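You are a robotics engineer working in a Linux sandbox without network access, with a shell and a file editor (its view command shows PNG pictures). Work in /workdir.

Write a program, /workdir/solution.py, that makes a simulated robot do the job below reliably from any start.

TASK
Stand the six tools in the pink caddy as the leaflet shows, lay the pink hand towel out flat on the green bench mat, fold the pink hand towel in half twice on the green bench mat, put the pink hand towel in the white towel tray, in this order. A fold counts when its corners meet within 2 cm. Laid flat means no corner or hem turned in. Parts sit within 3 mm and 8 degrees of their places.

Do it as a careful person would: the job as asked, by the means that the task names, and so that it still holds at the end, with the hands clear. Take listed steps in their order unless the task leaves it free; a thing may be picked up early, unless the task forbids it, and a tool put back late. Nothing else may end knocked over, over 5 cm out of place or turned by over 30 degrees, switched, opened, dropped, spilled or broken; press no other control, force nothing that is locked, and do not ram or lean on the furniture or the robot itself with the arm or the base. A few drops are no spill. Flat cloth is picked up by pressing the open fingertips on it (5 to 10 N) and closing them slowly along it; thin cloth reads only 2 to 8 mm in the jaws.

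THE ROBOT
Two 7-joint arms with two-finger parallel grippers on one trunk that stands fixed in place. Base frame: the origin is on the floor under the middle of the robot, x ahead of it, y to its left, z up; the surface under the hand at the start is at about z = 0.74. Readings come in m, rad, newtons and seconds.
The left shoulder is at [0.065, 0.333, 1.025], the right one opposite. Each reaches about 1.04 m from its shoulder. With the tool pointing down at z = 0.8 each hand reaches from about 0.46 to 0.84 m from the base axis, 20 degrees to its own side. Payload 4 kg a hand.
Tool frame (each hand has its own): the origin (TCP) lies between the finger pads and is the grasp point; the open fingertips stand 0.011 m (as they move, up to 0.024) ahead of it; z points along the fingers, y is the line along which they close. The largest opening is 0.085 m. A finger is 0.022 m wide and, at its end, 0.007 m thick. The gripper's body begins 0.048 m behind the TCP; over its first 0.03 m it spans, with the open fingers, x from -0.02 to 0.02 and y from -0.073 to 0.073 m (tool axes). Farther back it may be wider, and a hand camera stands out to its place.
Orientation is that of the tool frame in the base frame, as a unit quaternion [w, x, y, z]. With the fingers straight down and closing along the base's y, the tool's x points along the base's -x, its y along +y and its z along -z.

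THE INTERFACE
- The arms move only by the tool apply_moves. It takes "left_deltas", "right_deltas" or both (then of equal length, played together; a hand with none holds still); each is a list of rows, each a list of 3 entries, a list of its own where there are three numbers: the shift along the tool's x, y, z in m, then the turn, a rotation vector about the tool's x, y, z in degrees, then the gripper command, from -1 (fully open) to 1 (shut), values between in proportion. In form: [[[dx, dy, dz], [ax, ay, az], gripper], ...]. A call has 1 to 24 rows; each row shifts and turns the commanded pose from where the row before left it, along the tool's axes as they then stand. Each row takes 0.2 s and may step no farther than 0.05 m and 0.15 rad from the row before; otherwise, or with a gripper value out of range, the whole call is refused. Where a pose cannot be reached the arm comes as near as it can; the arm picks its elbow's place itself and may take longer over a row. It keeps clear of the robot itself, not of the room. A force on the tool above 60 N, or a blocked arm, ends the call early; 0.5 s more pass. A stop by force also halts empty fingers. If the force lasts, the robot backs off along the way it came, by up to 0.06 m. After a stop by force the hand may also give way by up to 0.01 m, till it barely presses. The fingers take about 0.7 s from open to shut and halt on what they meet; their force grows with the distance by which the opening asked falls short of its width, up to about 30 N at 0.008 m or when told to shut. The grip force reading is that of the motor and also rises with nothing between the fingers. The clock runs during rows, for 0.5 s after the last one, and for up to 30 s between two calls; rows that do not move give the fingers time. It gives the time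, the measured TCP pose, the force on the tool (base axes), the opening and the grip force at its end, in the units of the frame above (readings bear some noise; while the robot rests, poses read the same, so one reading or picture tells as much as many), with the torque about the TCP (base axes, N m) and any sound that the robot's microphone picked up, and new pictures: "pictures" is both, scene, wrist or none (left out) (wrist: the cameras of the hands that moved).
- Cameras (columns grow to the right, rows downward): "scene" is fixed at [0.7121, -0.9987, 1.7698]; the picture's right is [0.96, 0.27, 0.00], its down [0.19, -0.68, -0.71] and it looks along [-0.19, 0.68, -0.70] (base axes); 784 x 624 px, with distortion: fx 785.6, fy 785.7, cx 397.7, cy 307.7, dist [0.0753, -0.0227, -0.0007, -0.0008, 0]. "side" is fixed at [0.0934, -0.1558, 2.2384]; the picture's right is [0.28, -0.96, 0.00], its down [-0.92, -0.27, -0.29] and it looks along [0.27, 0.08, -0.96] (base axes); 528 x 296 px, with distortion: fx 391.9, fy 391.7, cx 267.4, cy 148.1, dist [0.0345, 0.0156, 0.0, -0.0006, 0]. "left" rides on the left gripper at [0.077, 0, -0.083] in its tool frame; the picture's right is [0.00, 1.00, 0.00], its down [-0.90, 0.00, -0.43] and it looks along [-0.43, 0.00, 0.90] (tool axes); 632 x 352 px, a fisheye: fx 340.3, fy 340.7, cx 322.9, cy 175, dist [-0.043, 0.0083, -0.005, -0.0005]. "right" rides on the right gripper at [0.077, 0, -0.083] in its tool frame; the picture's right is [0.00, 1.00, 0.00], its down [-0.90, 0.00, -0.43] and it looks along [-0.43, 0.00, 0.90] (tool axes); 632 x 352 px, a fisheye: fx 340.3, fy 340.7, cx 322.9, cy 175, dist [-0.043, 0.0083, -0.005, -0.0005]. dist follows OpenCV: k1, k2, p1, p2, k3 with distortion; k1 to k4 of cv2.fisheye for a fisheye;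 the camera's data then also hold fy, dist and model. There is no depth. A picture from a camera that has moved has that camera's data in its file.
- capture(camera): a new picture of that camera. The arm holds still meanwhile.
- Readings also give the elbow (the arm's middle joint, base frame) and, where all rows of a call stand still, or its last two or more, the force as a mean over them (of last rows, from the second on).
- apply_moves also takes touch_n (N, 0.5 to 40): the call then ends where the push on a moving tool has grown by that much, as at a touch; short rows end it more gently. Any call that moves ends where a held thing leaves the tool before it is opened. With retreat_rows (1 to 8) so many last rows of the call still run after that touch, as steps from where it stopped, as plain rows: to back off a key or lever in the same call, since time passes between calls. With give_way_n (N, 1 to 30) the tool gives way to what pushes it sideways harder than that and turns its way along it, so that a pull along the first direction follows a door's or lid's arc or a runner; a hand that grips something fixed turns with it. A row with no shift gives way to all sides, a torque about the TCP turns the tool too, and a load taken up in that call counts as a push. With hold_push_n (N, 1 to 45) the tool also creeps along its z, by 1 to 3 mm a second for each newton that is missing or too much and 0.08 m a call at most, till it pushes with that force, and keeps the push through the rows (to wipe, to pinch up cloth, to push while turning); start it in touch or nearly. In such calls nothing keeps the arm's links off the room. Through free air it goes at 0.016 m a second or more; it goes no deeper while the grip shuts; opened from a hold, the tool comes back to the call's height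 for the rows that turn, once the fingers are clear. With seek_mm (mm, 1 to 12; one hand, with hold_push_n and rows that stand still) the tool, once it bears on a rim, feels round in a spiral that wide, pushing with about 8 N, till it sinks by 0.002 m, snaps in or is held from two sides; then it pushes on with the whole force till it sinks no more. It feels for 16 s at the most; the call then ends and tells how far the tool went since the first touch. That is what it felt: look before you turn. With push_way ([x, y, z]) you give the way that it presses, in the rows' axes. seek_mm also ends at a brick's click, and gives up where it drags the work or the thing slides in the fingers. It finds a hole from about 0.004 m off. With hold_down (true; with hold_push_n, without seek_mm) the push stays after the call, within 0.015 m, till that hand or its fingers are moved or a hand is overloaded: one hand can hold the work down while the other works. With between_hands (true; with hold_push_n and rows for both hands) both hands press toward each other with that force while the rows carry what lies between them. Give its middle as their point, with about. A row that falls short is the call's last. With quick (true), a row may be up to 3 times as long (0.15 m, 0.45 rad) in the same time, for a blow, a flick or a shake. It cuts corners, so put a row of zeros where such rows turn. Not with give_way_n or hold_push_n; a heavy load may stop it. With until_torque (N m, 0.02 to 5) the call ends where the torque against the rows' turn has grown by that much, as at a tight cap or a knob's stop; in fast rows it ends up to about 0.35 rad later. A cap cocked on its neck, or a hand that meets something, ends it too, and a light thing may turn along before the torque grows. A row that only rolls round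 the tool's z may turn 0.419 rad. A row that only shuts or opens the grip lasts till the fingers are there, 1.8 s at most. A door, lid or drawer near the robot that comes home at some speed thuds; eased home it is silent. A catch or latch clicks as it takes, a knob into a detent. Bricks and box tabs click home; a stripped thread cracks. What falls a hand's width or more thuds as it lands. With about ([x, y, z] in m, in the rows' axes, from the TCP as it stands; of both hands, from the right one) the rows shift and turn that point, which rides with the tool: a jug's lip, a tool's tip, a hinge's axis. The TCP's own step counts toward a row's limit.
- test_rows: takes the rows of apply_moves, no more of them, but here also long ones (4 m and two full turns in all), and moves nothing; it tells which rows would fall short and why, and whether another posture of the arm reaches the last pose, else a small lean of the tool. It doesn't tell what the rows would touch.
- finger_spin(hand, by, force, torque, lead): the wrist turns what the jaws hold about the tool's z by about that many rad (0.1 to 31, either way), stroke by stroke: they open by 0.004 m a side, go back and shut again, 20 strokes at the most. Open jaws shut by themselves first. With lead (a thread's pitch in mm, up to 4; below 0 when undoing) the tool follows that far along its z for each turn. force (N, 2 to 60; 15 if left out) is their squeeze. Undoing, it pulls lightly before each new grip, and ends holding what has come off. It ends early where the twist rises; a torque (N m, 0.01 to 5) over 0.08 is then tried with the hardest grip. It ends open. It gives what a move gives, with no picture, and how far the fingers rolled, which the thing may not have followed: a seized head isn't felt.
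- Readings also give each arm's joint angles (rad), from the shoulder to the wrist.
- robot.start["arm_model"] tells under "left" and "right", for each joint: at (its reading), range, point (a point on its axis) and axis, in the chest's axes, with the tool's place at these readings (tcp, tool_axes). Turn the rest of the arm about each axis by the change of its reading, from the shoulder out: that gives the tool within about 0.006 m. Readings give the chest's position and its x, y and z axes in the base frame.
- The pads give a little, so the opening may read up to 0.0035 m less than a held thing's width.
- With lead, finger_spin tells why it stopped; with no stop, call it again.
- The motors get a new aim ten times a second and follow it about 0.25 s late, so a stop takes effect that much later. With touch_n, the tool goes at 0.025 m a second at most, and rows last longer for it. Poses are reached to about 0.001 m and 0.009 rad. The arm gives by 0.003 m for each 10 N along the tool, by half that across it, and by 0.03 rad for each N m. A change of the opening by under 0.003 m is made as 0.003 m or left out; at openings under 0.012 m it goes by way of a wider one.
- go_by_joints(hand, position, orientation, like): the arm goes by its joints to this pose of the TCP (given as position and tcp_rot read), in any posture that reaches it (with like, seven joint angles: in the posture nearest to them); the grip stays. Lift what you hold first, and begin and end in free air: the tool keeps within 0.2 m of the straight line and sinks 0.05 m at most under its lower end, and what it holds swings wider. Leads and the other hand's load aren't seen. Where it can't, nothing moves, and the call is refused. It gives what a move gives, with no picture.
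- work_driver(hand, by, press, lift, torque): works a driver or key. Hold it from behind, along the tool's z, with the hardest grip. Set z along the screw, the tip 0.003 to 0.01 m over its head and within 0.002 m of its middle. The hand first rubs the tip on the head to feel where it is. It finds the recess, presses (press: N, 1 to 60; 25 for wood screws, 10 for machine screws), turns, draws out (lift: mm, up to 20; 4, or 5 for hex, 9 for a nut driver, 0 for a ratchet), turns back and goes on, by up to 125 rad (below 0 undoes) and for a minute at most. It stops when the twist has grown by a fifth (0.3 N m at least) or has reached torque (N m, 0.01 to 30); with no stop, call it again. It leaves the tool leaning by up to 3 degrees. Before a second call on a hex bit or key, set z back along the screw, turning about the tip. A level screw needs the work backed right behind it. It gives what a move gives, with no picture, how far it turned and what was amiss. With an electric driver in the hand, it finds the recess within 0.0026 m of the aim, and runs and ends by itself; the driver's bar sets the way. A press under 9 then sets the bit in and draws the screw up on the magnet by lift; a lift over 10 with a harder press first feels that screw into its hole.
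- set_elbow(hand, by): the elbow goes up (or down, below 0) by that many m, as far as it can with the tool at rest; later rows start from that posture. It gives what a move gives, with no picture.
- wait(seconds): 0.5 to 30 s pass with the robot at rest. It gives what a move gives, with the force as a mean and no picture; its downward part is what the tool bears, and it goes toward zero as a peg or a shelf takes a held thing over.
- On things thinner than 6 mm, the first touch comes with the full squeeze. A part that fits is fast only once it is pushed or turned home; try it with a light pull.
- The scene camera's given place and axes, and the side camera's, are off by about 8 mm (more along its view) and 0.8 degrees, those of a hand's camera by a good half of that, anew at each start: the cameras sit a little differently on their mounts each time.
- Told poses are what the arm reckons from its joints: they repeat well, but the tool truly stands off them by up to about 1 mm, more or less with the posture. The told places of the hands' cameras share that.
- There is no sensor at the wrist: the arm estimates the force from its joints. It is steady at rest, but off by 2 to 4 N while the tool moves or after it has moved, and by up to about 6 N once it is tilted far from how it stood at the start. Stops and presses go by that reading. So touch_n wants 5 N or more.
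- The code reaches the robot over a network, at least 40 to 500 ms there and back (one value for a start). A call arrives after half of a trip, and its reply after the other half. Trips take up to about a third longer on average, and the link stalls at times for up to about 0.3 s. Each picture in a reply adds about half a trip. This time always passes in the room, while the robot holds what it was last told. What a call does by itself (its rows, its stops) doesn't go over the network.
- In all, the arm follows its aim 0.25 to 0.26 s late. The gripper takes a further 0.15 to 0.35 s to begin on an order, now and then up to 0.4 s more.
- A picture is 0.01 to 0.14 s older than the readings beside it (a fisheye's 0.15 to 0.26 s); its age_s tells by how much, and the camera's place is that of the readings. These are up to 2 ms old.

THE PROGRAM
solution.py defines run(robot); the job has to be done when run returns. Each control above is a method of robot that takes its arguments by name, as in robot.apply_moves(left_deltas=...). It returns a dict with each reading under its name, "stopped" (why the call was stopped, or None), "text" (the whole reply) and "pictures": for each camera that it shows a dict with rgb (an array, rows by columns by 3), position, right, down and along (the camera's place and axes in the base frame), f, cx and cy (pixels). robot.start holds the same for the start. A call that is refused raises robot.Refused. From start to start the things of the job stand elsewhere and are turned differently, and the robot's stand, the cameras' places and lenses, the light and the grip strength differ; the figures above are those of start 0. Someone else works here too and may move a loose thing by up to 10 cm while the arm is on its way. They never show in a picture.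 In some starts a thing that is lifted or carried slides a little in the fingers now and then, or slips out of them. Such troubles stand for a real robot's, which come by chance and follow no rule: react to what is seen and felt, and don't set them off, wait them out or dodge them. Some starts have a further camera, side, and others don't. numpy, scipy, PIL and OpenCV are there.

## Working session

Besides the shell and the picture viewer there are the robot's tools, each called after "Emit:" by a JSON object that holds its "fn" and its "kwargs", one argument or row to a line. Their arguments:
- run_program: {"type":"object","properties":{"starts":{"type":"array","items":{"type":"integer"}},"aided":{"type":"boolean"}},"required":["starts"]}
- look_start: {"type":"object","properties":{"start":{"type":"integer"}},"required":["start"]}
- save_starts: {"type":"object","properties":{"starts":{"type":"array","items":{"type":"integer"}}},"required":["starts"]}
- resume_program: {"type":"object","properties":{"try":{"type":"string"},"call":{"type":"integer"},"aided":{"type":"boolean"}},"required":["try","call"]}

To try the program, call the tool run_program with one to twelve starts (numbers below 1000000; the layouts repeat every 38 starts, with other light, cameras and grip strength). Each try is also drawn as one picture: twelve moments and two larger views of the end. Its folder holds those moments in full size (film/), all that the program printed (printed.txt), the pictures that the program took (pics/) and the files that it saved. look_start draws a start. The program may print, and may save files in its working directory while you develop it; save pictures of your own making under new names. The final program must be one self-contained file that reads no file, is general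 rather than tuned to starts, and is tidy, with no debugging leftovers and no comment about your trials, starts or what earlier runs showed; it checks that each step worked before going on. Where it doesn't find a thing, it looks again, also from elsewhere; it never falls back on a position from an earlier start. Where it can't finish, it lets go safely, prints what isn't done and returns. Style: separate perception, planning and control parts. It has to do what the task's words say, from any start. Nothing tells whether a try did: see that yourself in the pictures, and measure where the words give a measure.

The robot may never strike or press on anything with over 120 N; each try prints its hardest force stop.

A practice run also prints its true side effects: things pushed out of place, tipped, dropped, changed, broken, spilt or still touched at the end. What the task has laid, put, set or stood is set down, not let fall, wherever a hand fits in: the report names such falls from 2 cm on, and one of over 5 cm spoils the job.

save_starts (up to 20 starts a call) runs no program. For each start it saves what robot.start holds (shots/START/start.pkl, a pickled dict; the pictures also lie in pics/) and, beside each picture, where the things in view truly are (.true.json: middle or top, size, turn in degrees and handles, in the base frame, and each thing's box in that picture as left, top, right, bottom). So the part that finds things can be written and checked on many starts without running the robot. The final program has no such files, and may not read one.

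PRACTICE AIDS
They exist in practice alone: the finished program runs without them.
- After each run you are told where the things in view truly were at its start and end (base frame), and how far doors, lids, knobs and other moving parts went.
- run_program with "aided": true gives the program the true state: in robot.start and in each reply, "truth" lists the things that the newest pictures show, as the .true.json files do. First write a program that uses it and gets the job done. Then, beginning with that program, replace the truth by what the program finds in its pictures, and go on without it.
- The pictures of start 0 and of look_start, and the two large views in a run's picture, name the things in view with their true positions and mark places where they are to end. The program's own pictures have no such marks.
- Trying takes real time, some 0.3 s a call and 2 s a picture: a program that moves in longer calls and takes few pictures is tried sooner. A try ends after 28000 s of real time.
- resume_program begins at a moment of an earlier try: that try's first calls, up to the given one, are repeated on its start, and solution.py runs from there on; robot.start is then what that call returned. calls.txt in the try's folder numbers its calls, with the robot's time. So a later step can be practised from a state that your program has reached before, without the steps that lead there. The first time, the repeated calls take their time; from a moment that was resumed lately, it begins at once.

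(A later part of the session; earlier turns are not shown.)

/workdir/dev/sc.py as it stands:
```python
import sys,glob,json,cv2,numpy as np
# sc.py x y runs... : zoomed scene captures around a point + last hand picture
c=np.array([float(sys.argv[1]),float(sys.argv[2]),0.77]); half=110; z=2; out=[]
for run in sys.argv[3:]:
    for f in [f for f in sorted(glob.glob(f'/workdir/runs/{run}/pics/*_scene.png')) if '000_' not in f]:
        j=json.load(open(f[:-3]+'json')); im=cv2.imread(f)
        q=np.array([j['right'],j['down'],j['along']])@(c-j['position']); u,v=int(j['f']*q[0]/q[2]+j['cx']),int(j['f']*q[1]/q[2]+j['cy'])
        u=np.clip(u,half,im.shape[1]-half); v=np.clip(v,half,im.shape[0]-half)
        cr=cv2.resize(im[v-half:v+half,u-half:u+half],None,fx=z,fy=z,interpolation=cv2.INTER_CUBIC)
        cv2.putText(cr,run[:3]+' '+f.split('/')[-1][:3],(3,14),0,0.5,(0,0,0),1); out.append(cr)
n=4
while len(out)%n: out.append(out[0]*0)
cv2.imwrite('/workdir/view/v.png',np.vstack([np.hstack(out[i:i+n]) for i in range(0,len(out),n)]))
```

```bash
cd /workdir && cat src/e_rig.py src/e_tools.py src/f_run.py
```

```text
# ======================================================================================
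# Control
# ======================================================================================


class Rig:
    """The robot's readings, moves and cameras."""

    def __init__(self, robot):
        self.robot, self.readings = robot, robot.start
        self.arms = {hand: ArmModel(robot.start, hand) for hand in HANDS}
        self.opening = {hand: self.width(hand) if self.width(hand) > 0.03 else 0.0 for hand in HANDS}
        self.aims = {hand: self.pose(hand) for hand in HANDS}
        self.mount_errors, self.greys = {}, {}

    def pose(self, hand):
        w, x, y, z = self.readings[f"{hand}_tcp_rot"]
        return Pose(self.readings[f"{hand}_position"], Rotation.from_quat([x, y, z, w]).as_matrix())

    def joints(self, hand):
        return np.array(self.readings[f"{hand}_joint angles"])

    def width(self, hand):
        return self.readings[f"{hand}_gripper_width"]

    def force(self, hand):
        return np.array(self.readings[f"{hand}_contact_force"])

    def view(self, camera, picture):
        view = View(picture, self.mount_errors.get(camera), self.greys.get(camera))
        self.greys.setdefault(camera, view.grey)
        if camera in HANDS:
            fingers = gripper(self.width(camera)).solids[:6]
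            view.blank_out(fingers, self.pose(camera), 3 if camera in self.mount_errors else 16)
        return view

    def look(self, camera):
        return self.view(camera, self.robot.capture(camera=camera)["pictures"][camera])

    def call(self, control, **arguments):
        """Runs one of the robot's controls. True if it ran to its end."""
        try:
            self.readings = getattr(self.robot, control)(**arguments)
        except self.robot.Refused as refusal:
            raise Setback(f"a move was refused: {refusal}")
        for hand, aim in self.aims.items():
            now = self.pose(hand)
            if self.readings["stopped"] or np.linalg.norm(aim.p - now.p) + 0.1 * np.linalg.norm(aim.turn_to(now)) > 0.004:
                self.aims[hand] = now
        return not self.readings["stopped"]

    def glide(self, paths, opening=None, step=0.035, rows=1, rest=0, **guards):
        """Moves the hands straight from pose to pose, the fingers going evenly to the opening.

        Each stretch takes at least so many rows; rest rows follow. True if nothing stopped it.
        """
        trail = {hand: [self.aims[hand]] for hand in paths}
        for goals in zip(*paths.values()):
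            starts = [trail[hand][-1] for hand in paths]
            count = max([rows] + [steps_between(a, b, step, 0.14) for a, b in zip(starts, goals)])
            for hand, a, b in zip(paths, starts, goals):
                trail[hand] += [a.toward(b, (k + 1) / count) for k in range(count)]
        widths = {}
        for hand, poses in trail.items():
            last = self.opening[hand] if opening is None else opening
            widths[hand] = np.r_[np.linspace(self.opening[hand], last, len(poses)), [last] * rest]
            poses += poses[-1:] * rest
        return all(self.play({hand: (trail[hand][k:k + 25], widths[hand][k + 1:k + 25]) for hand in paths}, **guards)
                   for k in range(0, len(poses) - 1, 24))

    def play(self, moves, **guards):
        """One call of apply_moves: for each hand its poses, and the openings from the second pose on."""
        rows = {}
        for hand, (poses, widths) in moves.items():
            grips = np.clip(1 - 2 * widths / FULL_OPENING, -1, 1).tolist()
            rows[f"{hand}_deltas"] = [[a.to_local(b.p).tolist(), np.degrees(a.turn_to(b)).tolist(), grip]
                                      for a, b, grip in zip(poses, poses[1:], grips)]
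            self.aims[hand], self.opening[hand] = poses[-1], widths[-1]
        return self.call("apply_moves", **rows, **guards)

    def set_fingers(self, hands, opening, rows=1, rest=1, **guards):
        return self.glide({hand: [self.aims[hand]] for hand in hands}, opening, rows=rows, rest=rest, **guards)

    def swing(self, hand, pose, posture):
        x, y, z, w = Rotation.from_matrix(pose.R).as_quat().tolist()
        self.aims[hand] = pose
        return self.call("go_by_joints", hand=hand, position=pose.p.tolist(), orientation=[w, x, y, z],
                         like=posture.tolist())


def other(hand):
    return HANDS[1 - HANDS.index(hand)]


class Bench:
    """What is known of the things on the bench, and moves that keep clear of them."""

    def __init__(self, rig):
        self.rig, self.things, self.held = rig, {}, {hand: {} for hand in HANDS}

    def around(self, hand, *ignored):
        things = {shape: pose for shape, pose in self.things.items() if shape not in ignored}
        return Surroundings(self.rig.arms[hand], things, self.rig.arms[other(hand)], self.rig.joints(other(hand)))

    def load(self, hand):
        return {gripper(max(self.rig.opening[hand], self.rig.width(hand))): ORIGIN, **self.held[hand]}

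    def travel(self, hand, goal):
        """Takes the hand to a pose by way of the free air above the things."""
        rig = self.rig
        routes = plan_journey(self.around(hand), rig.pose(hand), rig.joints(hand), goal, self.load(hand))
        if routes is None:
            raise NoWay(f"the {hand} hand has no clear way")
        for route in routes:
            if route.straight:
                arrived = rig.glide({hand: route.up + [route.over] + route.down})
            else:
                arrived = ((not route.up or rig.glide({hand: route.up})) and rig.swing(hand, route.over, route.posture)
                           and (not route.down or rig.glide({hand: route.down})))
            if not arrived:
                break
        if np.linalg.norm(rig.pose(hand).p - goal.p) > 0.01:
            raise Setback(f"the {hand} hand was stopped on its way")

    def rise(self, hand):
        way = self.around(hand).ascent(self.rig.pose(hand), self.load(hand))
        if way:
            self.rig.glide({hand: way})

    def look_at(self, hand, target, yaw, height, pitch=0.0):
        """A view of the target, or None where the hand cannot get to such a place."""
        pose = plan_look(self.around(hand), target, yaw, height, pitch)
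        if pose is None:
            return None
        if not self.held[hand] and self.rig.opening[hand] < FULL_OPENING:
            self.rise(hand)
            self.rig.set_fingers([hand], FULL_OPENING, rest=0)
        try:
            self.travel(hand, pose)
        except NoWay:
            return None
        return self.rig.look(hand)

    def look_round(self, hand, target, yaws, height):
        views = [self.look_at(hand, target, yaw, height) for yaw in yaws]
        return [view for view in views if view is not None]

    def park(self, hand):
        """Takes the hand up and to its own side."""
        side = 1 if hand == "left" else -1
        for x, y in itertools.product((-0.08, 0.0, 0.08), (0.33, 0.25)):
            pose = Pose(self.things[MAT].p + [x, side * y, 0.3], hand_axes(180, 10))
            pose = self.rig.arms[hand].within_reach(pose)
            if self.rig.arms[hand].posture(pose) is not None:
                return self.travel(hand, pose)

    def search(self, hand, finder, targets, what):
        """Looks from one place after another till the finder finds its thing in the view."""
        for target, yaw in targets:
            view = self.look_at(hand, target, yaw, 0.42, 12)
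            found = None if view is None else finder(view)
            if found is not None:
                return found
        raise Setback(f"the {what} was not found")

    def find_mat(self):
        """Finds the mat, which also places the furniture, and the towel that lies on it."""
        rig = self.rig
        views = [rig.view(camera, picture) for camera, picture in rig.robot.start["pictures"].items()]
        mat = find_mat(views)
        for hand in HANDS if mat is None else ():
            rig.glide({hand: [rig.pose(hand).raised(0.06) @ Pose(np.zeros(3), rot("y", 15))]})
            views += [rig.look(hand), rig.look("scene")]
            mat = find_mat(views)
        if mat is None:
            raise Setback("the mat was not found")
        self.things[MAT] = mat
        outline = towel_outline(views, mat, BENCH_Z + 0.015)
        if outline is not None:
            self.things.update([heap_of(outline)])


# ---------------------------------------------------------------- filling the caddy


class CaddyJob:
    """Stands the tools in the caddy, with the left hand."""

    hand = "left"

    def __init__(self, bench):
        self.bench, self.rig, self.things = bench, bench.rig, bench.things
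        self.seated, self.grip_width, self.opening, self.picked_at, self.gripped = [], 0.0, 0.0, None, None

    # Finding the things

    def places_to_look(self):
        mat = self.things[MAT].p
        return [(mat + [x, y, 0], yaw) for x, y, yaw in
                [(0, 0.33, 180), (-0.1, 0.33, 90), (0.1, 0.33, 150), (-0.1, 0.1, 180), (0, 0.48, 90), (0.05, -0.1, 180)]]

    def find_holders(self):
        def both(view):
            found = {shape: find_holder(shape, [view], without(self.things, *TOOLS) | {MAT: self.things[MAT]})
                     for shape in missing}
            self.things.update({shape: pose for shape, pose in found.items() if pose is not None})
            missing[:] = [shape for shape, pose in found.items() if pose is None]
            return None if missing else True

        missing = [CADDY, BOARD]
        self.bench.search(self.hand, both, self.places_to_look(), "caddy or the board")
        self.things.update({tool: socket(tool, CADDY, self.things[CADDY]) for tool in self.seated})

    def calibrate(self):
        """Finds how the hand's camera sits, from views of the caddy from three sides."""
        for height in (0.25, 0.29):
            views = self.bench.look_round(self.hand, self.things[CADDY].p, (180, 100, 20), height)
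            error, poses, fit = calibrate(views, self.things, [CADDY, MAT])
            if len(views) > 1 and fit.share > 0.5:
                self.rig.mount_errors[self.hand] = error
                self.things.update(poses)
                return
            self.find_holders()
        raise Setback("the hand's camera could not be set against the caddy")

    def find_tools(self):
        """Finds the board and all tools that are not yet in the caddy."""
        missing = [tool for tool in TOOLS if tool not in self.seated]
        for tool in missing:
            self.things.pop(tool, None)
        middles = [self.things[BOARD].p, self.things[CADDY].p] + [place for place, _ in self.places_to_look()[:4]]
        for k, middle in enumerate(middles):
            views = self.bench.look_round(self.hand, middle, (20, 100, 180)[::1 if k % 2 == 0 else -1], 0.33)
            if k == 0:
                board = find_holder(BOARD, views, self.things)
                self.things[BOARD] = self.things[BOARD] if board is None else board
            for tool in list(missing):
                pose = find_tool(tool, views, self.things)
                if pose is not None:
                    self.things[tool] = pose
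                    missing.remove(tool)
            if not missing:
                return
        raise Setback(f"the {missing[0].name} was not found")

    def still_there(self, shape, view, exact=True):
        """Checks in the view that a thing has not been moved, and refines its place where the view allows."""
        hand = self.rig.pose(self.hand)
        things = self.things | {tool: hand @ held for tool, held in self.bench.held[self.hand].items()}
        pose, fit = track(shape, self.things[shape], [view], things, leeway=(0.002, 0.002, 0.02))
        if fit.expected < 30:
            return True
        if exact and fit.share > 0.4:
            self.things[shape] = pose
        if shape in TOOLS and likeness(shape, self.things[shape].p[None], pose.R[:, 2], [view])[0] > 0.4:
            return True
        return fit.share > (0.25 if exact else 0.08)

    # Handling one tool

    def pick(self, tool, grip):
        bench, rig, hand = self.bench, self.rig, self.hand
        goal, width, self.opening = grip.on(tool, self.things[tool]), grip.width(tool), grip.opening(tool)
        view = bench.look_at(hand, self.things[tool].to_world(UP * tool.height / 2), wrap(goal.yaw + 180), 0.27)
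        loose = [BOARD] + [shape for shape in TOOLS if shape not in self.seated]
        if view is not None and not all(self.still_there(shape, view, shape is tool) for shape in loose):
            raise Setback("something has been moved")
        goal = grip.on(tool, self.things[tool])
        top = self.things[tool].to_world(tool.wireframe)[:, 2].max()
        above = top + 0.012 - lowest({gripper(self.opening): ORIGIN}, goal)
        rig.set_fingers([hand], self.opening, rest=0)
        bench.travel(hand, rig.arms[hand].within_reach(goal.raised(above)))
        if not self.still_there(tool, rig.look(hand)):
            raise Setback(f"the {tool.name} has been moved")
        goal = grip.on(tool, self.things[tool])
        rig.glide({hand: [rig.arms[hand].within_reach(goal.raised(above)), goal]}, step=0.005, touch_n=9)
        if rig.pose(hand).p[2] - goal.p[2] > 0.003:
            raise Setback(f"the fingers met something above the {tool.name}")
        rig.set_fingers([hand], max(0.0, width - 0.01), rows=5, rest=2)
        if not width - tool.squash < rig.width(hand) < width + 0.0015 or rig.width(hand) < 0.0005:
            rig.set_fingers([hand], self.opening)
            bench.rise(hand)
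            raise Setback(f"the {tool.name} is not rightly between the pads")
        self.picked_at = pose = self.things.pop(tool)
        bench.held[hand][tool] = Pose(rig.pose(hand).p, goal.R).inverse() @ pose.shifted(
            goal.R[:, 1] * (goal.R[:, 1] @ (rig.pose(hand).p - goal.p)))
        self.grip_width, self.gripped = rig.width(hand), bench.held[hand][tool]
        rig.glide({hand: [rig.pose(hand).raised(0.03)]}, step=0.012)

    def look_at_load(self, tool, tipped):
        """Checks that the tool is still in the hand, and finds how it sits there. Gives the view."""
        if self.rig.width(self.hand) < self.grip_width - 0.002:
            raise Setback(f"the {tool.name} has slipped out")
        view = self.rig.look(self.hand)
        self.bench.held[self.hand][tool] = find_held(tool, self.gripped, self.rig.pose(self.hand), view, tipped) or self.gripped
        return view

    def release(self, tool):
        bench, rig, hand = self.bench, self.rig, self.hand
        self.things[tool] = rig.pose(hand) @ bench.held[hand].pop(tool)
        rig.set_fingers([hand], self.opening, rows=3)
        bench.rise(hand)

    def foot_height(self, tool):
        """How high the held tool's foot is above the floor of the sockets."""
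        return (self.rig.pose(self.hand) @ self.bench.held[self.hand][tool]).p[2] - BENCH_Z - CADDY_FLOOR

    def feel_in(self, tool, hand_pose, turn):
        """Lowers the tool into its socket, feeling round where it meets the rim. True once it is down."""
        rig, hand = self.rig, self.hand
        rig.glide({hand: [hand_pose(turn, SOCKET_DEPTH + 0.005), hand_pose(turn, -0.002)]}, step=0.004, touch_n=8)
        for twist in (12, -12, 24, -24) if tool.creased else ():
            if self.foot_height(tool) > SOCKET_DEPTH - 0.005:
                rig.glide({hand: [rig.pose(hand).raised(0.005), hand_pose(turn + twist, SOCKET_DEPTH + 0.004)]})
                rig.glide({hand: [hand_pose(turn + twist, -0.002)]}, step=0.004, touch_n=8)
        if self.foot_height(tool) > SOCKET_DEPTH - 0.005:
            if tool.creased:
                rig.glide({hand: [rig.pose(hand).raised(0.005), hand_pose(turn, SOCKET_DEPTH + 0.002)]})
            rig.set_fingers([hand], None, rows=4, rest=0, hold_push_n=10, seek_mm=4,
                            push_way=(rig.pose(hand).R.T @ -UP).tolist())
        if 0.003 < self.foot_height(tool) < SOCKET_DEPTH - 0.003:
            rig.glide({hand: [rig.pose(hand).raised(-self.foot_height(tool) - 0.002)]}, step=0.004, touch_n=12)
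        return self.foot_height(tool) < 0.012

    def seat(self, tool, turn):
        """Stands the held tool in its socket."""
        bench, rig, hand = self.bench, self.rig, self.hand

        def hand_pose(turn, height):
            return seat_in_caddy(tool, self.things[CADDY], turn).raised(height) @ bench.held[hand][tool].inverse()

        for attempt in range(3):
            bench.travel(hand, bench.around(hand).ascent(hand_pose(turn, SOCKET_DEPTH), bench.load(hand))[-1])
            if not self.still_there(CADDY, self.look_at_load(tool, attempt > 0)):
                self.find_holders()
                continue
            bench.travel(hand, hand_pose(turn, SOCKET_DEPTH + 0.012))
            if self.still_there(CADDY, self.look_at_load(tool, attempt > 0)):
                if self.feel_in(tool, hand_pose, turn):
                    return self.release(tool)
                rig.glide({hand: [rig.pose(hand).raised(SOCKET_DEPTH + 0.012 - self.foot_height(tool))]}, step=0.01)
        raise Setback(f"the {tool.name} does not go into its socket")

    def set_down(self, tool, rest):
        """Sets the held tool down on the bench."""
        bench, rig, hand = self.bench, self.rig, self.hand
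        goal = rest @ bench.held[hand][tool].inverse()
        bench.travel(hand, goal.raised(0.035))
        rig.glide({hand: [goal.raised(-0.003)]}, step=0.003, touch_n=6)
        self.release(tool)

    def is_seated(self, tool):
        return np.linalg.norm(self.things[tool].p - socket(tool, CADDY, self.things[CADDY]).p) < 0.004

    def confirm_seated(self, tool):
        """Looks whether the tool stands on the floor of its socket."""
        self.rig.set_fingers([self.hand], FULL_OPENING, rest=2)
        self.things[tool] = socket(tool, CADDY, self.things[CADDY])
        if not self.still_there(tool, self.rig.look(self.hand)) or not self.is_seated(tool):
            raise Setback(f"the {tool.name} does not stand in its socket")

    def move_on(self, tool, tried):
        """Takes the tool to its socket, or to a place from which it can go there."""
        around = self.bench.around(self.hand, tool)
        plan = plan_seating(around, tool, self.things[tool], tried) or plan_seating(around, tool, self.things[tool])
        if plan is None:
            relay = plan_relay(around, tool, self.things[tool])
            if relay is None:
                raise Setback(f"the {tool.name} cannot be gripped where it is")
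            self.pick(tool, relay[0])
            self.set_down(tool, relay[1])
        else:
            tried.append(plan)
            self.pick(tool, plan[0])
            self.seat(tool, plan[1])
            self.confirm_seated(tool)

    def stand(self, tool):
        tried, trouble = [], None
        for _ in range(7):
            try:
                if trouble:
                    self.start_afresh()
                    trouble = None
                if not self.is_seated(tool):
                    self.move_on(tool, tried)
                if self.is_seated(tool):
                    return self.seated.append(tool)
            except Setback as setback:
                trouble = setback
        raise trouble or Setback(f"the {tool.name} did not get to its socket")

    def put_back(self):
        """Sets what is still in the hand down where it came from."""
        held = self.bench.held[self.hand]
        if self.rig.width(self.hand) < self.grip_width - 0.002:
            held.clear()
        for tool in list(held):
            self.set_down(tool, self.picked_at)

    def start_afresh(self):
        self.put_back()
        self.bench.rise(self.hand)
        self.find_holders()
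        self.find_tools()

    def run(self):
        self.bench.park(other(self.hand))
        self.find_holders()
        self.calibrate()
        self.find_tools()
        for tool in TOOLS:
            self.stand(tool)


def run(robot):
    bench = Bench(Rig(robot))
    try:
        bench.find_mat()
        CaddyJob(bench).run()
        TowelJob(bench).run()
    except Setback as setback:
        print(f"Not done: {setback}.")
```

```bash
cd /workdir && for f in hooks skip film var res x6 st tf; do echo "#### $f"; cat dev/$f.py; done; cat dev/sh3.sh dev/ed.py
```

```text
#### hooks


# ---- development logging
import time as _time
_LOG = open("log.txt", "a"); _T = {}; _t0 = _time.time(); _RIG = []
np.set_printoptions(precision=4, suppress=True, linewidth=200)
def log(*a):
    print(f"{_RIG[0].readings['time'] if _RIG else 0:6.1f} {_time.time()-_t0:5.0f}", *a, file=_LOG, flush=True)
def _note(r):
    for x in r.get("truth") or []: _T[x["name"]] = x
_NAMES = {"caddy": "manicure caddy", "parts board": "left manicure caddy parts board"}
def _tr(shape):
    x = _T.get(_NAMES.get(shape.name, shape.name))
    return "" if not x or "centre" not in x else f"TRUE {x['centre']} yaw {x.get('yaw')} tilt {x.get('tilt')} z {x.get('foot_top_z')}"
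def _ps(P): return "None" if P is None else f"{P.p} yaw {P.yaw:.1f} z {P.R[:,2].round(3)}"
def _wrap(owner, name, after=None, before=None):
    f = owner[name] if isinstance(owner, dict) else getattr(owner, name)
    def g(*a, **k):
        if before: before(*a, **k)
        r = f(*a, **k)
        if after: after(r, *a, **k)
        return r
    if isinstance(owner, dict): owner[name] = g
    else: setattr(owner, name, g)
_N = [0]
def _called(r, rig, control, **k):
    L = rig.readings; _note(L); _N[0] += 1
    hands = [h for h in HANDS if h + "_deltas" in k or k.get("hand") == h]
    n = max([len(v) for kk, v in k.items() if kk.endswith("_deltas")] or [0])
    g = {kk: v for kk, v in k.items() if kk in ("touch_n", "hold_push_n", "seek_mm", "quick")}
    extra = [l[:200] for l in L["text"].split("\n") if l and not l.startswith(("left_", "right_", "time", "chest", "left joints", "right joints", "stops so", "hardest"))]
    log(f"  #{_N[0]} {control[:5]} {n or ''} {g or ''}", *[f"| {h[0]} {L[h+'_position']} e={((rig.pose(h).p-rig.aims[h].p)*1e3).round(1)} {np.degrees(rig.aims[h].turn_to(rig.pose(h))).round(1)} F={L[h+'_contact_force']} w={L[h+'_gripper_width']} gf={L[h+'_finger_force']}" for h in hands], (L["stopped"] or "")[:60], [x for x in extra if not x.startswith("stopped in row")] or "")
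_wrap(Rig, "call", _called)
def _init(r, rig, robot):
    _RIG[:] = [rig]; _note(robot.start); cap = robot.capture
    def capture(**k):
        x = cap(**k); _note(x); _N[0] += 1; log(f"  #{_N[0]} capture", k["camera"]); return x
    try: robot.capture = capture
    except Exception as e: log("no capture hook", e)
_wrap(Rig, "__init__", _init)
G = globals()
_QUIET = [0]
def _loud(name, after):
    def before(*a, **k): _QUIET[0] += 1
    def aft(r, *a, **k): _QUIET[0] -= 1; after(r, *a, **k)
    _wrap(G, name, aft, before)
_loud("find_holder", lambda r, sh, *a: log("find", sh.name, _ps(r), _tr(sh)))
_loud("find_tool", lambda r, sh, *a: log("find", sh.name, _ps(r), _tr(sh)))
_wrap(G, "find_mat", lambda r, *a: log("mat", _ps(r)))
_wrap(G, "find_tray", lambda r, *a: log("tray", _ps(r), _T.get("towel tray")))
_wrap(G, "track", lambda r, sh, *a, **k: _QUIET[0] or log("track", sh.name, r[1].met, "/", r[1].expected, (r[1].values * 1000).round(1), _ps(r[0]), _tr(sh)))
_wrap(G, "calibrate", lambda r, *a, **k: log("calibrate", (r[2].values * 1000).round(1), r[2].met, "/", r[2].expected))
def _held(r, tool, held, hand, view, tipped):
    x = _T.get(tool.name) or {}
    def e(P): return None if P is None or not x else ((np.array(x["centre"]) - (hand @ P).to_world(UP * tool.height / 2)) * 1e3).round(1)
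    log("INHAND", tool.name, "true-nominal", e(held), "true-fit", e(r), "fit tip", r and np.degrees(held.turn_to(r)).round(0), "tilt", x.get("tilt"), "yaw", x and round(wrap(x["yaw"] - (hand @ held).yaw, tool.symmetry), 1))
    _dump("held", tool=tool.name, held=(held.p, held.R), hand=(hand.p, hand.R), view=view.src)
_wrap(G, "find_held", _held)
_wrap(G, "plan_seating", lambda r, a, tool, *_: log("plan", tool.name, r))
_wrap(G, "plan_relay", lambda r, a, tool, pose: log("relay", tool.name, r and (r[0], _ps(r[1]))))
_wrap(G, "plan_route", lambda r, *a: (r is None or r.gap < 0.012) and log("route gap", r and r.gap))
def _sb(self, *a): Exception.__init__(self, *a); log("SETBACK", *a)
Setback.__init__ = _sb

import pickle as _pk
def _viewed(r, rig, camera, picture): r.src = (dict(picture), rig.mount_errors.get(camera), rig.greys.get(camera), rig.width(camera) if camera in HANDS else None, (rig.pose(camera).p, rig.pose(camera).R) if camera in HANDS else None)
_wrap(Rig, "view", _viewed)
def _dump(kind, **k):
    with open(f"d{_N[0]:03d}_{kind}.pkl", "wb") as f: _pk.dump(dict(k, truth=dict(_T)), f)

def _towel(tag=""):
    x = _T.get("pink hand towel") or {}
    c = np.array(x.get("own_corners", np.zeros((4, 3))))
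    d = lambda i, j: int(round(np.linalg.norm(c[i] - c[j]) * 1e3))
    log("TOWEL", tag, (c * 1000).round().astype(int).tolist(), "sides", [d(i, (i + 1) % 4) for i in range(4)], "diag", [d(0, 2), d(1, 3)], "open", x.get("lies_open"), "top", x.get("top_z"))
def _looked(r, job, *a, **k):
    s = Sheet(r); _towel("look")
    log("SHEET", (s.corners * 1000).round().astype(int).tolist(), "sides", (s.sides * 1000).round(), "dent %.1f" % (s.dent * 1e3), "blunt", (s.bluntness * 1000).round(), "area %.3f" % (area_of(r) / TOWEL_LENGTH / TOWEL_WIDTH))
    _dump("towel", view=job.view.src, outline=r, things={sh.name: (P.p, P.R) for sh, P in job.things.items()}, place=job.place)
_wrap(TowelJob, "look", _looked)
def _carry(job, holds, lay, *a, **k):
    fold = lay.wipe is None
    log("CARRY", *[f"{h} {H.pose.p} yaw {wrap(H.pose.yaw+180):.0f} cost {H.cost:.1f}" for h, H in holds.items()], "way", lay.way, "end", getattr(lay, "end", 0), "kind", ("F" if fold else "L") + str(next(iter(holds.values())).pinch.layers))
    _dump("carry", holds={h: (H.pose.p, H.pose.R) for h, H in holds.items()})
_wrap(TowelJob, "carry", None, _carry); _wrap(TowelJob, "turn_over", None, _carry)
#### skip

def _skip(self):
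    self.bench.park(other(self.hand)); self.find_holders(); self.calibrate()
    for tool in TOOLS:
        x = _T.get(tool.name)
        if x and not x["tilt"]: self.things[tool] = upright(x["centre"], x["foot_top_z"][0], x["yaw"])
CaddyJob.run = _skip
#### film

_glide = Rig.glide; _FILM = [False]
def _g(rig, paths, *a, **k):
    n = len(next(iter(paths.values())))
    if n == 16:
        _towel("hang"); r = _glide(rig, {h: p[:8] for h, p in paths.items()}, *a, **k); _towel("turn")
        if _FILM[0] > 1: rig.robot.capture(camera="scene")
        r = r and _glide(rig, {h: p[8:] for h, p in paths.items()}, *a, **k)
    else:
        if n == 9 and _FILM[0]: _towel("hang")
        r = _glide(rig, paths, *a, **k)
    if n in (9, 16) and _FILM[0]:
        if _FILM[0] > 1: rig.robot.capture(camera="scene")
        _towel("laid")
    return r
Rig.glide = _g
_PICS = 1
def _cf(job, holds, lay): _FILM[0] = (not lay.wipe ) * _PICS
_wrap(TowelJob, "carry", None, _cf); _wrap(TowelJob, "turn_over", None, _cf)
#### var

SIDES[:] = [(0,)]
#### res

import os as _os, json as _json
_RUN = int(_os.path.basename(_os.getcwd())[:3])
def resumed(robot, src):
    d = _pk.load(open(src, "rb")); log("keys", "arm_model" in robot.start)
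    rig = Rig(robot); bench = Bench(rig)
    rig.mount_errors["left"], rig.greys["left"] = d["view"][1], d["view"][2]
    shapes = {s.name: s for s in [MAT, TRAY, CADDY, BOARD] + TOOLS}
    for n, P in d["things"].items(): bench.things[shapes[n]] = Pose(*P)
    job = TowelJob(bench); job.place = d["place"]
    return job, Sheet(d["outline"])
def side_look(job, point, way):
    """camera looks at the point from the bearing 'way'"""
    for pitch, out in ((-25, 0.0),):
        R = hand_axes(way + 180, pitch); look = R @ np.array([-0.43, 0, 0.9])
        pose = Pose(at_height(point, BENCH_Z) - look * 0.19 - R @ CAMERA_ON_HAND, R)
        job.rig.set_fingers(["left"], FULL_OPENING, rest=0)
        try: job.bench.travel("left", pose); job.rig.look("left")
        except Setback: pass
#### x6

_PICS = 2
def one_hand(arounds, sheet, fold, way, share):
    right_front, left_front, left_back, right_back = np.roll(sheet.corners, -sheet.toward(way), axis=0)
    ahead = unit(right_front + left_front - left_back - right_back)
    point = left_back + share * (right_back - left_back) + fold.hem * ahead
    length = min((left_front - left_back) @ ahead, (right_front - right_back) @ ahead)
    travel = (length - 2 * fold.hem - PINCH_OPENING / 2 - SLIDE - fold.short) * ahead
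    lay = Turnover({1: point, 0: point, -1: point}, travel, heading(ahead), fold.height)
    return plan_carry(arounds, [Pinch(lay.way, {0: point}, fold.layers, lean=fold.lean)], lay)
def run(robot):
    job, sheet = resumed(robot, "/workdir/runs/040_start0/d021_towel.pkl")
    job.turn_over(*one_hand(job.arounds(), sheet, SECOND_FOLD, -90, {41: 0.5, 42: 0.33}[_RUN]))
    sheet = Sheet(job.look(z=BENCH_Z + 3 * CLOTH))
#### st
import sys,re,glob,ast,numpy as np
V='-v' in sys.argv
def fmt(v): return '%+d,%+d'%tuple(np.round(v))
for f in sorted(sum([glob.glob(f'/workdir/runs/{p}/log.txt') for p in sys.argv[1:]],[]),key=lambda f:int(f.split('start')[-1].split('/')[0].split('_')[0])):
    out=[]; kind=''; order=None; g=''; pend=False
    for l in open(f):
        if 'CARRY' in l:
            way=float(l.split(' way ')[1].split()[0]); kind=l.split()[-1]; out.append('|%s w%d'%(kind,round(way)))
            u=np.array([np.cos(np.radians(way)),np.sin(np.radians(way))]); M=np.array([u,[-u[1],u[0]]])
        m=re.findall(r' w=([0-9.]+)',l)
        if pend and m: out.append('g'+'/'.join('%.0f'%(float(x)*1e3) for x in m)); pend=False
        if 'hold_push' in l and m and float(m[0])<0.03: pend=True
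        if 'left the' in l: out.append('SLIP')
        if 'tool passed' in l: out.append('FORCE')
        if 'SETBACK' in l: out.append('['+l.split('SETBACK')[1].strip()[:50]+']')
        if 'VERDICT' in l: out.append('<'+l.split('VERDICT')[1].strip()[:60]+'>')
        if 'TOWEL' in l:
            c=np.array(ast.literal_eval(re.search(r'\[\[.*?\]\]',l).group()),float); o=l.split(' open ')[1].split()[0]; tag=l.split('TOWEL')[1].split()[0]
            if tag=='hang':
                if kind=='F1': rear=np.argsort(c[:,:2]@u)[:2]; rear=sorted(rear,key=lambda i:-c[i,:2]@M[1]); tops=rear
                if kind=='F2' : i=int(np.argmin([c[t,:2]@u for t in tops])); order=[3-tops[1-i],tops[1-i],tops[i],3-tops[i]]
            if tag!='look' and not V: continue
            if tag!='look': o=tag[:2]
            if kind=='F1' and tag!='hang': out.append(f"{o} L{fmt(M@(c[tops[0]]-c[3-tops[0]])[:2])} R{fmt(M@(c[tops[1]]-c[3-tops[1]])[:2])}")
            elif kind in('F2','L4') and order and not(kind=='F2' and tag=='hang'):
                h=max(np.linalg.norm(a[:2]-b[:2]) for a in c for b in c)
                out.append(f"{o} "+' '.join(fmt(M@(c[i]-c[order[0]])[:2]) for i in order[1:])+f" ={h:.0f} ^{float(l.split()[-1])*1000-740:.0f}")
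            elif tag=='look': out.append(o)
    print(f.split('/')[-2][9:],' '.join(out).replace('|L1 ','|'))
#### tf
exec(open('/workdir/dev/tw.py').read().split("if __name__")[0])
def zoom(run,d,res=0.001,W=300,H=260):
    v=mkview(d['view']); t=d['truth']['pink hand towel']; o=np.r_[np.array(t['centre'][:2])+[H*res/2,W*res/2],0.75]
    im=ortho(v,o,[0,-1,0],[-1,0,0],W,H,res); f=lambda c:(int((o[1]-c[1])/res),int((o[0]-c[0])/res))
    for k,c in enumerate(t['own_corners']): cv2.circle(im,f(c),2,(0,255,255),1); cv2.putText(im,str(k),(f(c)[0]+3,f(c)[1]),0,0.35,(255,255,0),1)
    cv2.putText(im,f"{run[4:]} #{d['n']}",(3,12),0,0.45,(0,0,0),1); return im
if __name__=='__main__':
    n=int(sys.argv[1]); save([zoom(r,d) for r in sys.argv[2:] for d in list(towels(r))[-n:]],6 if n!=4 else 4)
#!/bin/bash
cd /workdir; grep "TOWEL\|CARRY\|SHEET\|SETB\|stopped" runs/$1/log.txt | cut -c14-190; python dev/sc.py $2 $3 $1; cp view/v.png view/a.png; python dev/tf.py 3 $1; python - <<'P'
import cv2,numpy as np
a=cv2.imread('/workdir/view/a.png')[:440,:1320]; b=cv2.imread('/workdir/view/v.png')[:260,:900]; b=cv2.resize(b,(1320,381)); cv2.imwrite('/workdir/view/v.png',np.vstack([a,b]))
P
def sub(f,a,b,n=1):
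    f='/workdir/'+(f if '/' in f else f'src/{f}.py'); s=open(f).read(); assert s.count(a)>=1,(f,a); open(f,'w').write(s.replace(a,b) if n==0 else s.replace(a,b,n))
def cut(f,a,b,new):
    f='/workdir/'+(f if '/' in f else f'src/{f}.py'); s=open(f).read(); i=s.index(a); j=s.index(b,i) if b else len(s); open(f,'w').write(s[:i]+new+s[j:])
```

```bash
cd /workdir && python dev/st.py '043_*' -v; cat src/c_find.py | head -80
```

```text
1 0.47 |w3 g4/8 0.91 |w183 g4/4 1.0 |F1 w2 g4/4 la L-52,+22 R-37,+28 0.54 L-9,+27 R+28,+31 |F2 w95 g7 la +28,+3 +2,+10 -60,+45 =98 ^60 0.27 +28,+3 +12,+7 +18,+38 =42 ^36 |L4 w-111 g16 ha -20,+14 -24,+18 -40,-10 =41 ^123 la -6,+8 +16,+12 +3,-20 =35 ^62 0.26 -5,+8 +16,+11 +5,-22 =35 ^44
4 0.4 |w0 g4/8 0.92 |w180 g4/4 1.0 |F1 w0 g5/4 la L-47,+20 R-46,+32 0.54 L-2,+23 R+34,+26 |F2 w95 g7 la +23,+0 +6,+12 -59,+51 =97 ^63 0.28 +22,-1 +22,+4 +18,+36 =40 ^39 |L4 w-98 g17 ha -16,+10 -23,+13 -31,-15 =35 ^121 la -5,+13 -6,+12 +5,-16 =32 ^58 0.25 -5,+13 -7,+11 +5,-17 =33 ^47
5 0.38 |w0 g6/4 0.98 |w180 g4/5 1.0 |F1 w-1 g6/5 la L-39,+14 R-32,+16 0.53 L+7,+15 R+33,+19 |F2 w91 g8 la +16,-12 +2,-12 -54,+19 =76 ^65 0.26 +16,-13 +13,-15 +11,+14 =29 ^42 |L4 w-92 g17 ha -12,+15 -15,+16 -46,-3 =46 ^120 la -4,+14 +0,+19 +1,-10 =29 ^58 0.24 -5,+12 -1,+17 +0,-15 =32 ^44
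7 0.36 |w0 g10/4 0.96 |w180 g5/5 1.0 |F1 w0 g5/6 la L-48,+17 R-42,+18 0.53 L-4,+19 R+19,+19 |F2 w93 g8 la +19,+2 -2,+71 -68,+50 =99 ^65 0.27 +19,+2 +1,+66 +16,+26 =66 ^41 |L4 w-99 g18 ha -13,+5 -10,-1 -50,-5 =50 ^120 la -6,+4 +1,+12 +7,-10 =23 ^61 0.24 -5,+4 +0,+11 +10,-8 =22 ^47
8 0.38 |w0 g7/4 0.89 |w180 g6/4 0.92 |w0 g4/4 1.0 |F1 w-180 g5/4 la L-46,-14 R-45,-10 0.52 L+17,-16 R+1,-14 |F2 w88 g8 la +14,+2 -8,-1 -76,-31 =96 ^70 0.27 +14,+2 +13,+0 +9,-15 =17 ^36 |L4 w-67 g16 ha -9,+4 -9,+1 -4,+18 =19 ^118 la +10,+5 +13,+0 +24,+17 =30 ^55 0.25 +13,+3 +16,-2 +28,+16 =33 ^52
12 0.34 |w0 g8/4 0.96 |w180 g4/4 1.0 |F1 w-178 g5/5 la L-47,-14 R-48,-11 0.53 L+5,-17 R-4,-13 |F2 w91 g7 la +13,-4 +5,-9 -78,-37 =97 ^82 0.28 +13,-4 +18,-11 +9,-14 =21 ^33 |L4 w-82 g17 ha -10,+3 -15,+0 -23,+5 =23 ^122 la -5,+0 -3,-3 +6,+4 =12 ^59 0.25 -5,+1 -2,-1 +7,+7 =14 ^49
13 0.4 |w-3 g4/9 0.84 |w177 g4/4 1.0 |F1 w-2 g4/4 la L-50,+8 R-44,+1 0.53 L-5,+10 R+6,+7 |F2 w89 g6 la +9,+5 -3,+13 -71,+18 =81 ^69 0.27 +9,+5 +15,+4 +3,+10 =16 ^34 |L4 w-61 g16 ha -14,+3 -20,+4 -28,-5 =28 ^123 la -1,+0 -6,-3 +4,-11 =13 ^59 0.24 +0,+0 -5,-4 +7,-11 =14 ^47
20 0.4 |w0 g4/7 0.99 |w180 g4/4 1.0 |F1 w0 g4/4 la L-45,+9 R-45,+30 0.48 L-43,+15 R-32,+20 |F2 w89 g7 la +16,+43 -17,+63 -73,+24 =92 ^65 0.24 +16,+43 -17,+61 +4,+5 =63 ^49 |L4 w-61 g13 ha -19,-65 -4,-79 -45,-45 =79 ^129 la +10,-59 +45,-64 +20,-34 =78 ^72 0.22 +11,-57 +46,-62 +33,-23 =77 ^64
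22 0.43 |w-3 g5/4 1.0 |F1 w-3 g4/5 la L-54,+17 R-50,+23 0.52 L-10,+20 R+19,+29 |F2 w91 g8 la +21,+6 -14,+72 -64,+46 =94 ^56 0.26 +21,+3 -9,+71 +25,+29 =75 ^40 |L4 w-116 g16 ha -37,-16 +3,-47 -58,-32 =66 ^127 la -1,-18 +43,-48 +12,-26 =65 ^70 0.23 -1,-14 +39,-49 +14,-11 =63 ^54
24 0.4 |w0 g4/8 0.64 |w180 g4/14 0.63 |w0 g4/4 1.0 |F1 w179 g5/6 la L-41,+7 R-38,+14 0.56 L+27,+11 R+40,+18
26 0.45 |w3 g4/9 0.92 |w183 g4/4 1.0 |F1 w3 g4/5 la L-51,+11 R-39,+23 0.53 L-8,+11 R+14,+18 |F2 w95 g7 la +13,+3 -2,+11 -74,+32 =92 ^68 0.28 +13,+3 +17,+10 +8,+20 =22 ^33 |L4 w-117 g16 ha -12,+3 -18,-2 -39,-5 =39 ^122 la -3,+3 -8,-2 +5,-10 =15 ^59 0.24 -2,+4 -8,-3 +7,-11 =17 ^48
27 0.42 |w0 g5/7 0.91 |w180 g4/4 1.0 |F1 w0 g5/5 la L-48,+17 R-38,+19 0.53 L-3,+20 R+22,+23 |F2 w94 g7 la +20,+0 +6,+12 -71,+44 =101 ^63 0.27 +19,+1 +19,+7 +20,+28 =34 ^34 |L4 w-105 g18 ha -17,+9 -23,+15 -36,-10 =37 ^119 la -7,+5 -5,+7 +7,-13 =23 ^63 0.25 -7,+5 -5,+7 +8,-14 =25 ^42


# ---------------------------------------------------------------- finding things


class Chart:
    """A grid over a part of the bench; rows run along x, columns along y."""

    def __init__(self, low, high, cell):
        self.low, self.cell = np.array(low[:2], float), cell
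        self.xy = np.moveaxis(np.mgrid[low[0]:high[0]:cell, low[1]:high[1]:cell], 0, -1)

    def index(self, xy):
        """Column and row of places on the bench."""
        return ((np.asarray(xy)[..., :2] - self.low) / self.cell)[..., ::-1]

    def place(self, index):
        return self.low + np.asarray(index, float)[..., ::-1] * self.cell

    def shows(self, views, colours, z):
        points = at_height(self.xy, z)
        return np.max([view.shows(colour, points) for view in views for colour in colours], axis=0)


def bench_chart(mat, cell):
    return Chart(mat.p[:2] + [BENCH_FRONT - 0.02, -0.75], mat.p[:2] + [0.26, 0.63], cell)


def off_footprint(shape, pose, xy):
    """How far places on the bench lie outside an upright thing's footprint; below 0 inside."""
    solid = shape.solids[0]
    return (pose.to_local(at_height(xy, 0.0))[..., :2] @ solid.normals[:-2, :2].T - solid.offsets[:-2]).max(axis=-1)


def best_stamp(shape, evidence, chart, yaws, band, ring):
    """Where the footprint has most evidence in a band inside its rim and least in a ring outside.

    Gives the pose and the difference of the two means.
    """
    count = math.ceil((np.linalg.norm(shape.footprint, axis=1).max() + ring) / chart.cell)
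    stamp = np.moveaxis(np.mgrid[-count:count + 1, -count:count + 1], 0, -1) * chart.cell
    best = (None, -np.inf)
    for yaw in yaws:
        depth = off_footprint(shape, upright((0, 0), 0, yaw), stamp)
        inside, outside = ramp(depth, -band, 0, chart.cell), ramp(depth, 0, ring, chart.cell)
        kernel = (inside / inside.sum() - outside / outside.sum()).astype(np.float32)
        score = cv2.filter2D(evidence.astype(np.float32), -1, kernel, borderType=cv2.BORDER_CONSTANT)
        cell = np.unravel_index(score.argmax(), score.shape)
        if score[cell] > best[1]:
            best = (upright(chart.xy[cell], BENCH_Z, yaw), float(score[cell]))
    return best


def find_mat(views):
    chart = Chart((0.0, -0.8), (1.2, 0.8), 0.005)
    pose, score = best_stamp(MAT, chart.shows(views, ("mat", "towel"), BENCH_Z), chart, [0], 0.06, 0.04)
    return pose if score > 0.2 else None


def find_holder(shape, views, things):
    """The caddy or the board; its holes tell which way round it stands."""
    chart = bench_chart(things[MAT], 0.004)
    evidence = chart.shows(views, [shape.solids[0].colour], BENCH_Z + 0.7 * shape.height)
    pose, score = best_stamp(shape, evidence, chart, range(0, 180, 4), 0.025, 0.02)
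    if score < 0.25:
        return None
    fits = [track(shape, pose @ Pose(np.zeros(3), rot("z", turn)), views, things, (12, 8, 5, 3, 2), (0.01, 0.01, 0.1))
            for turn in (0, 180)]
    pose, fit = max(fits, key=lambda found: found[1].met)
    return pose if fit.share > 0.25 else None


def find_tray(view, mat):
    """The tray, by the thin bright line of its rim."""
    chart = bench_chart(mat, 0.0025)
    _, saturation, light = view.image_tones
    ridge = cv2.morphologyEx(np.log(light), cv2.MORPH_TOPHAT, np.ones((7, 7), np.uint8))
    ridge = np.minimum(ridge / 0.1, 1.0) * (saturation < 0.15) * (light > 0.7) * view.usable
    evidence = sample(ridge.astype(np.float32), view.project(at_height(chart.xy, BENCH_Z + TRAY.height)))
    pose, score = best_stamp(TRAY, evidence, chart, np.arange(-90, 90, 1.5), 0.004, 0.012)
```

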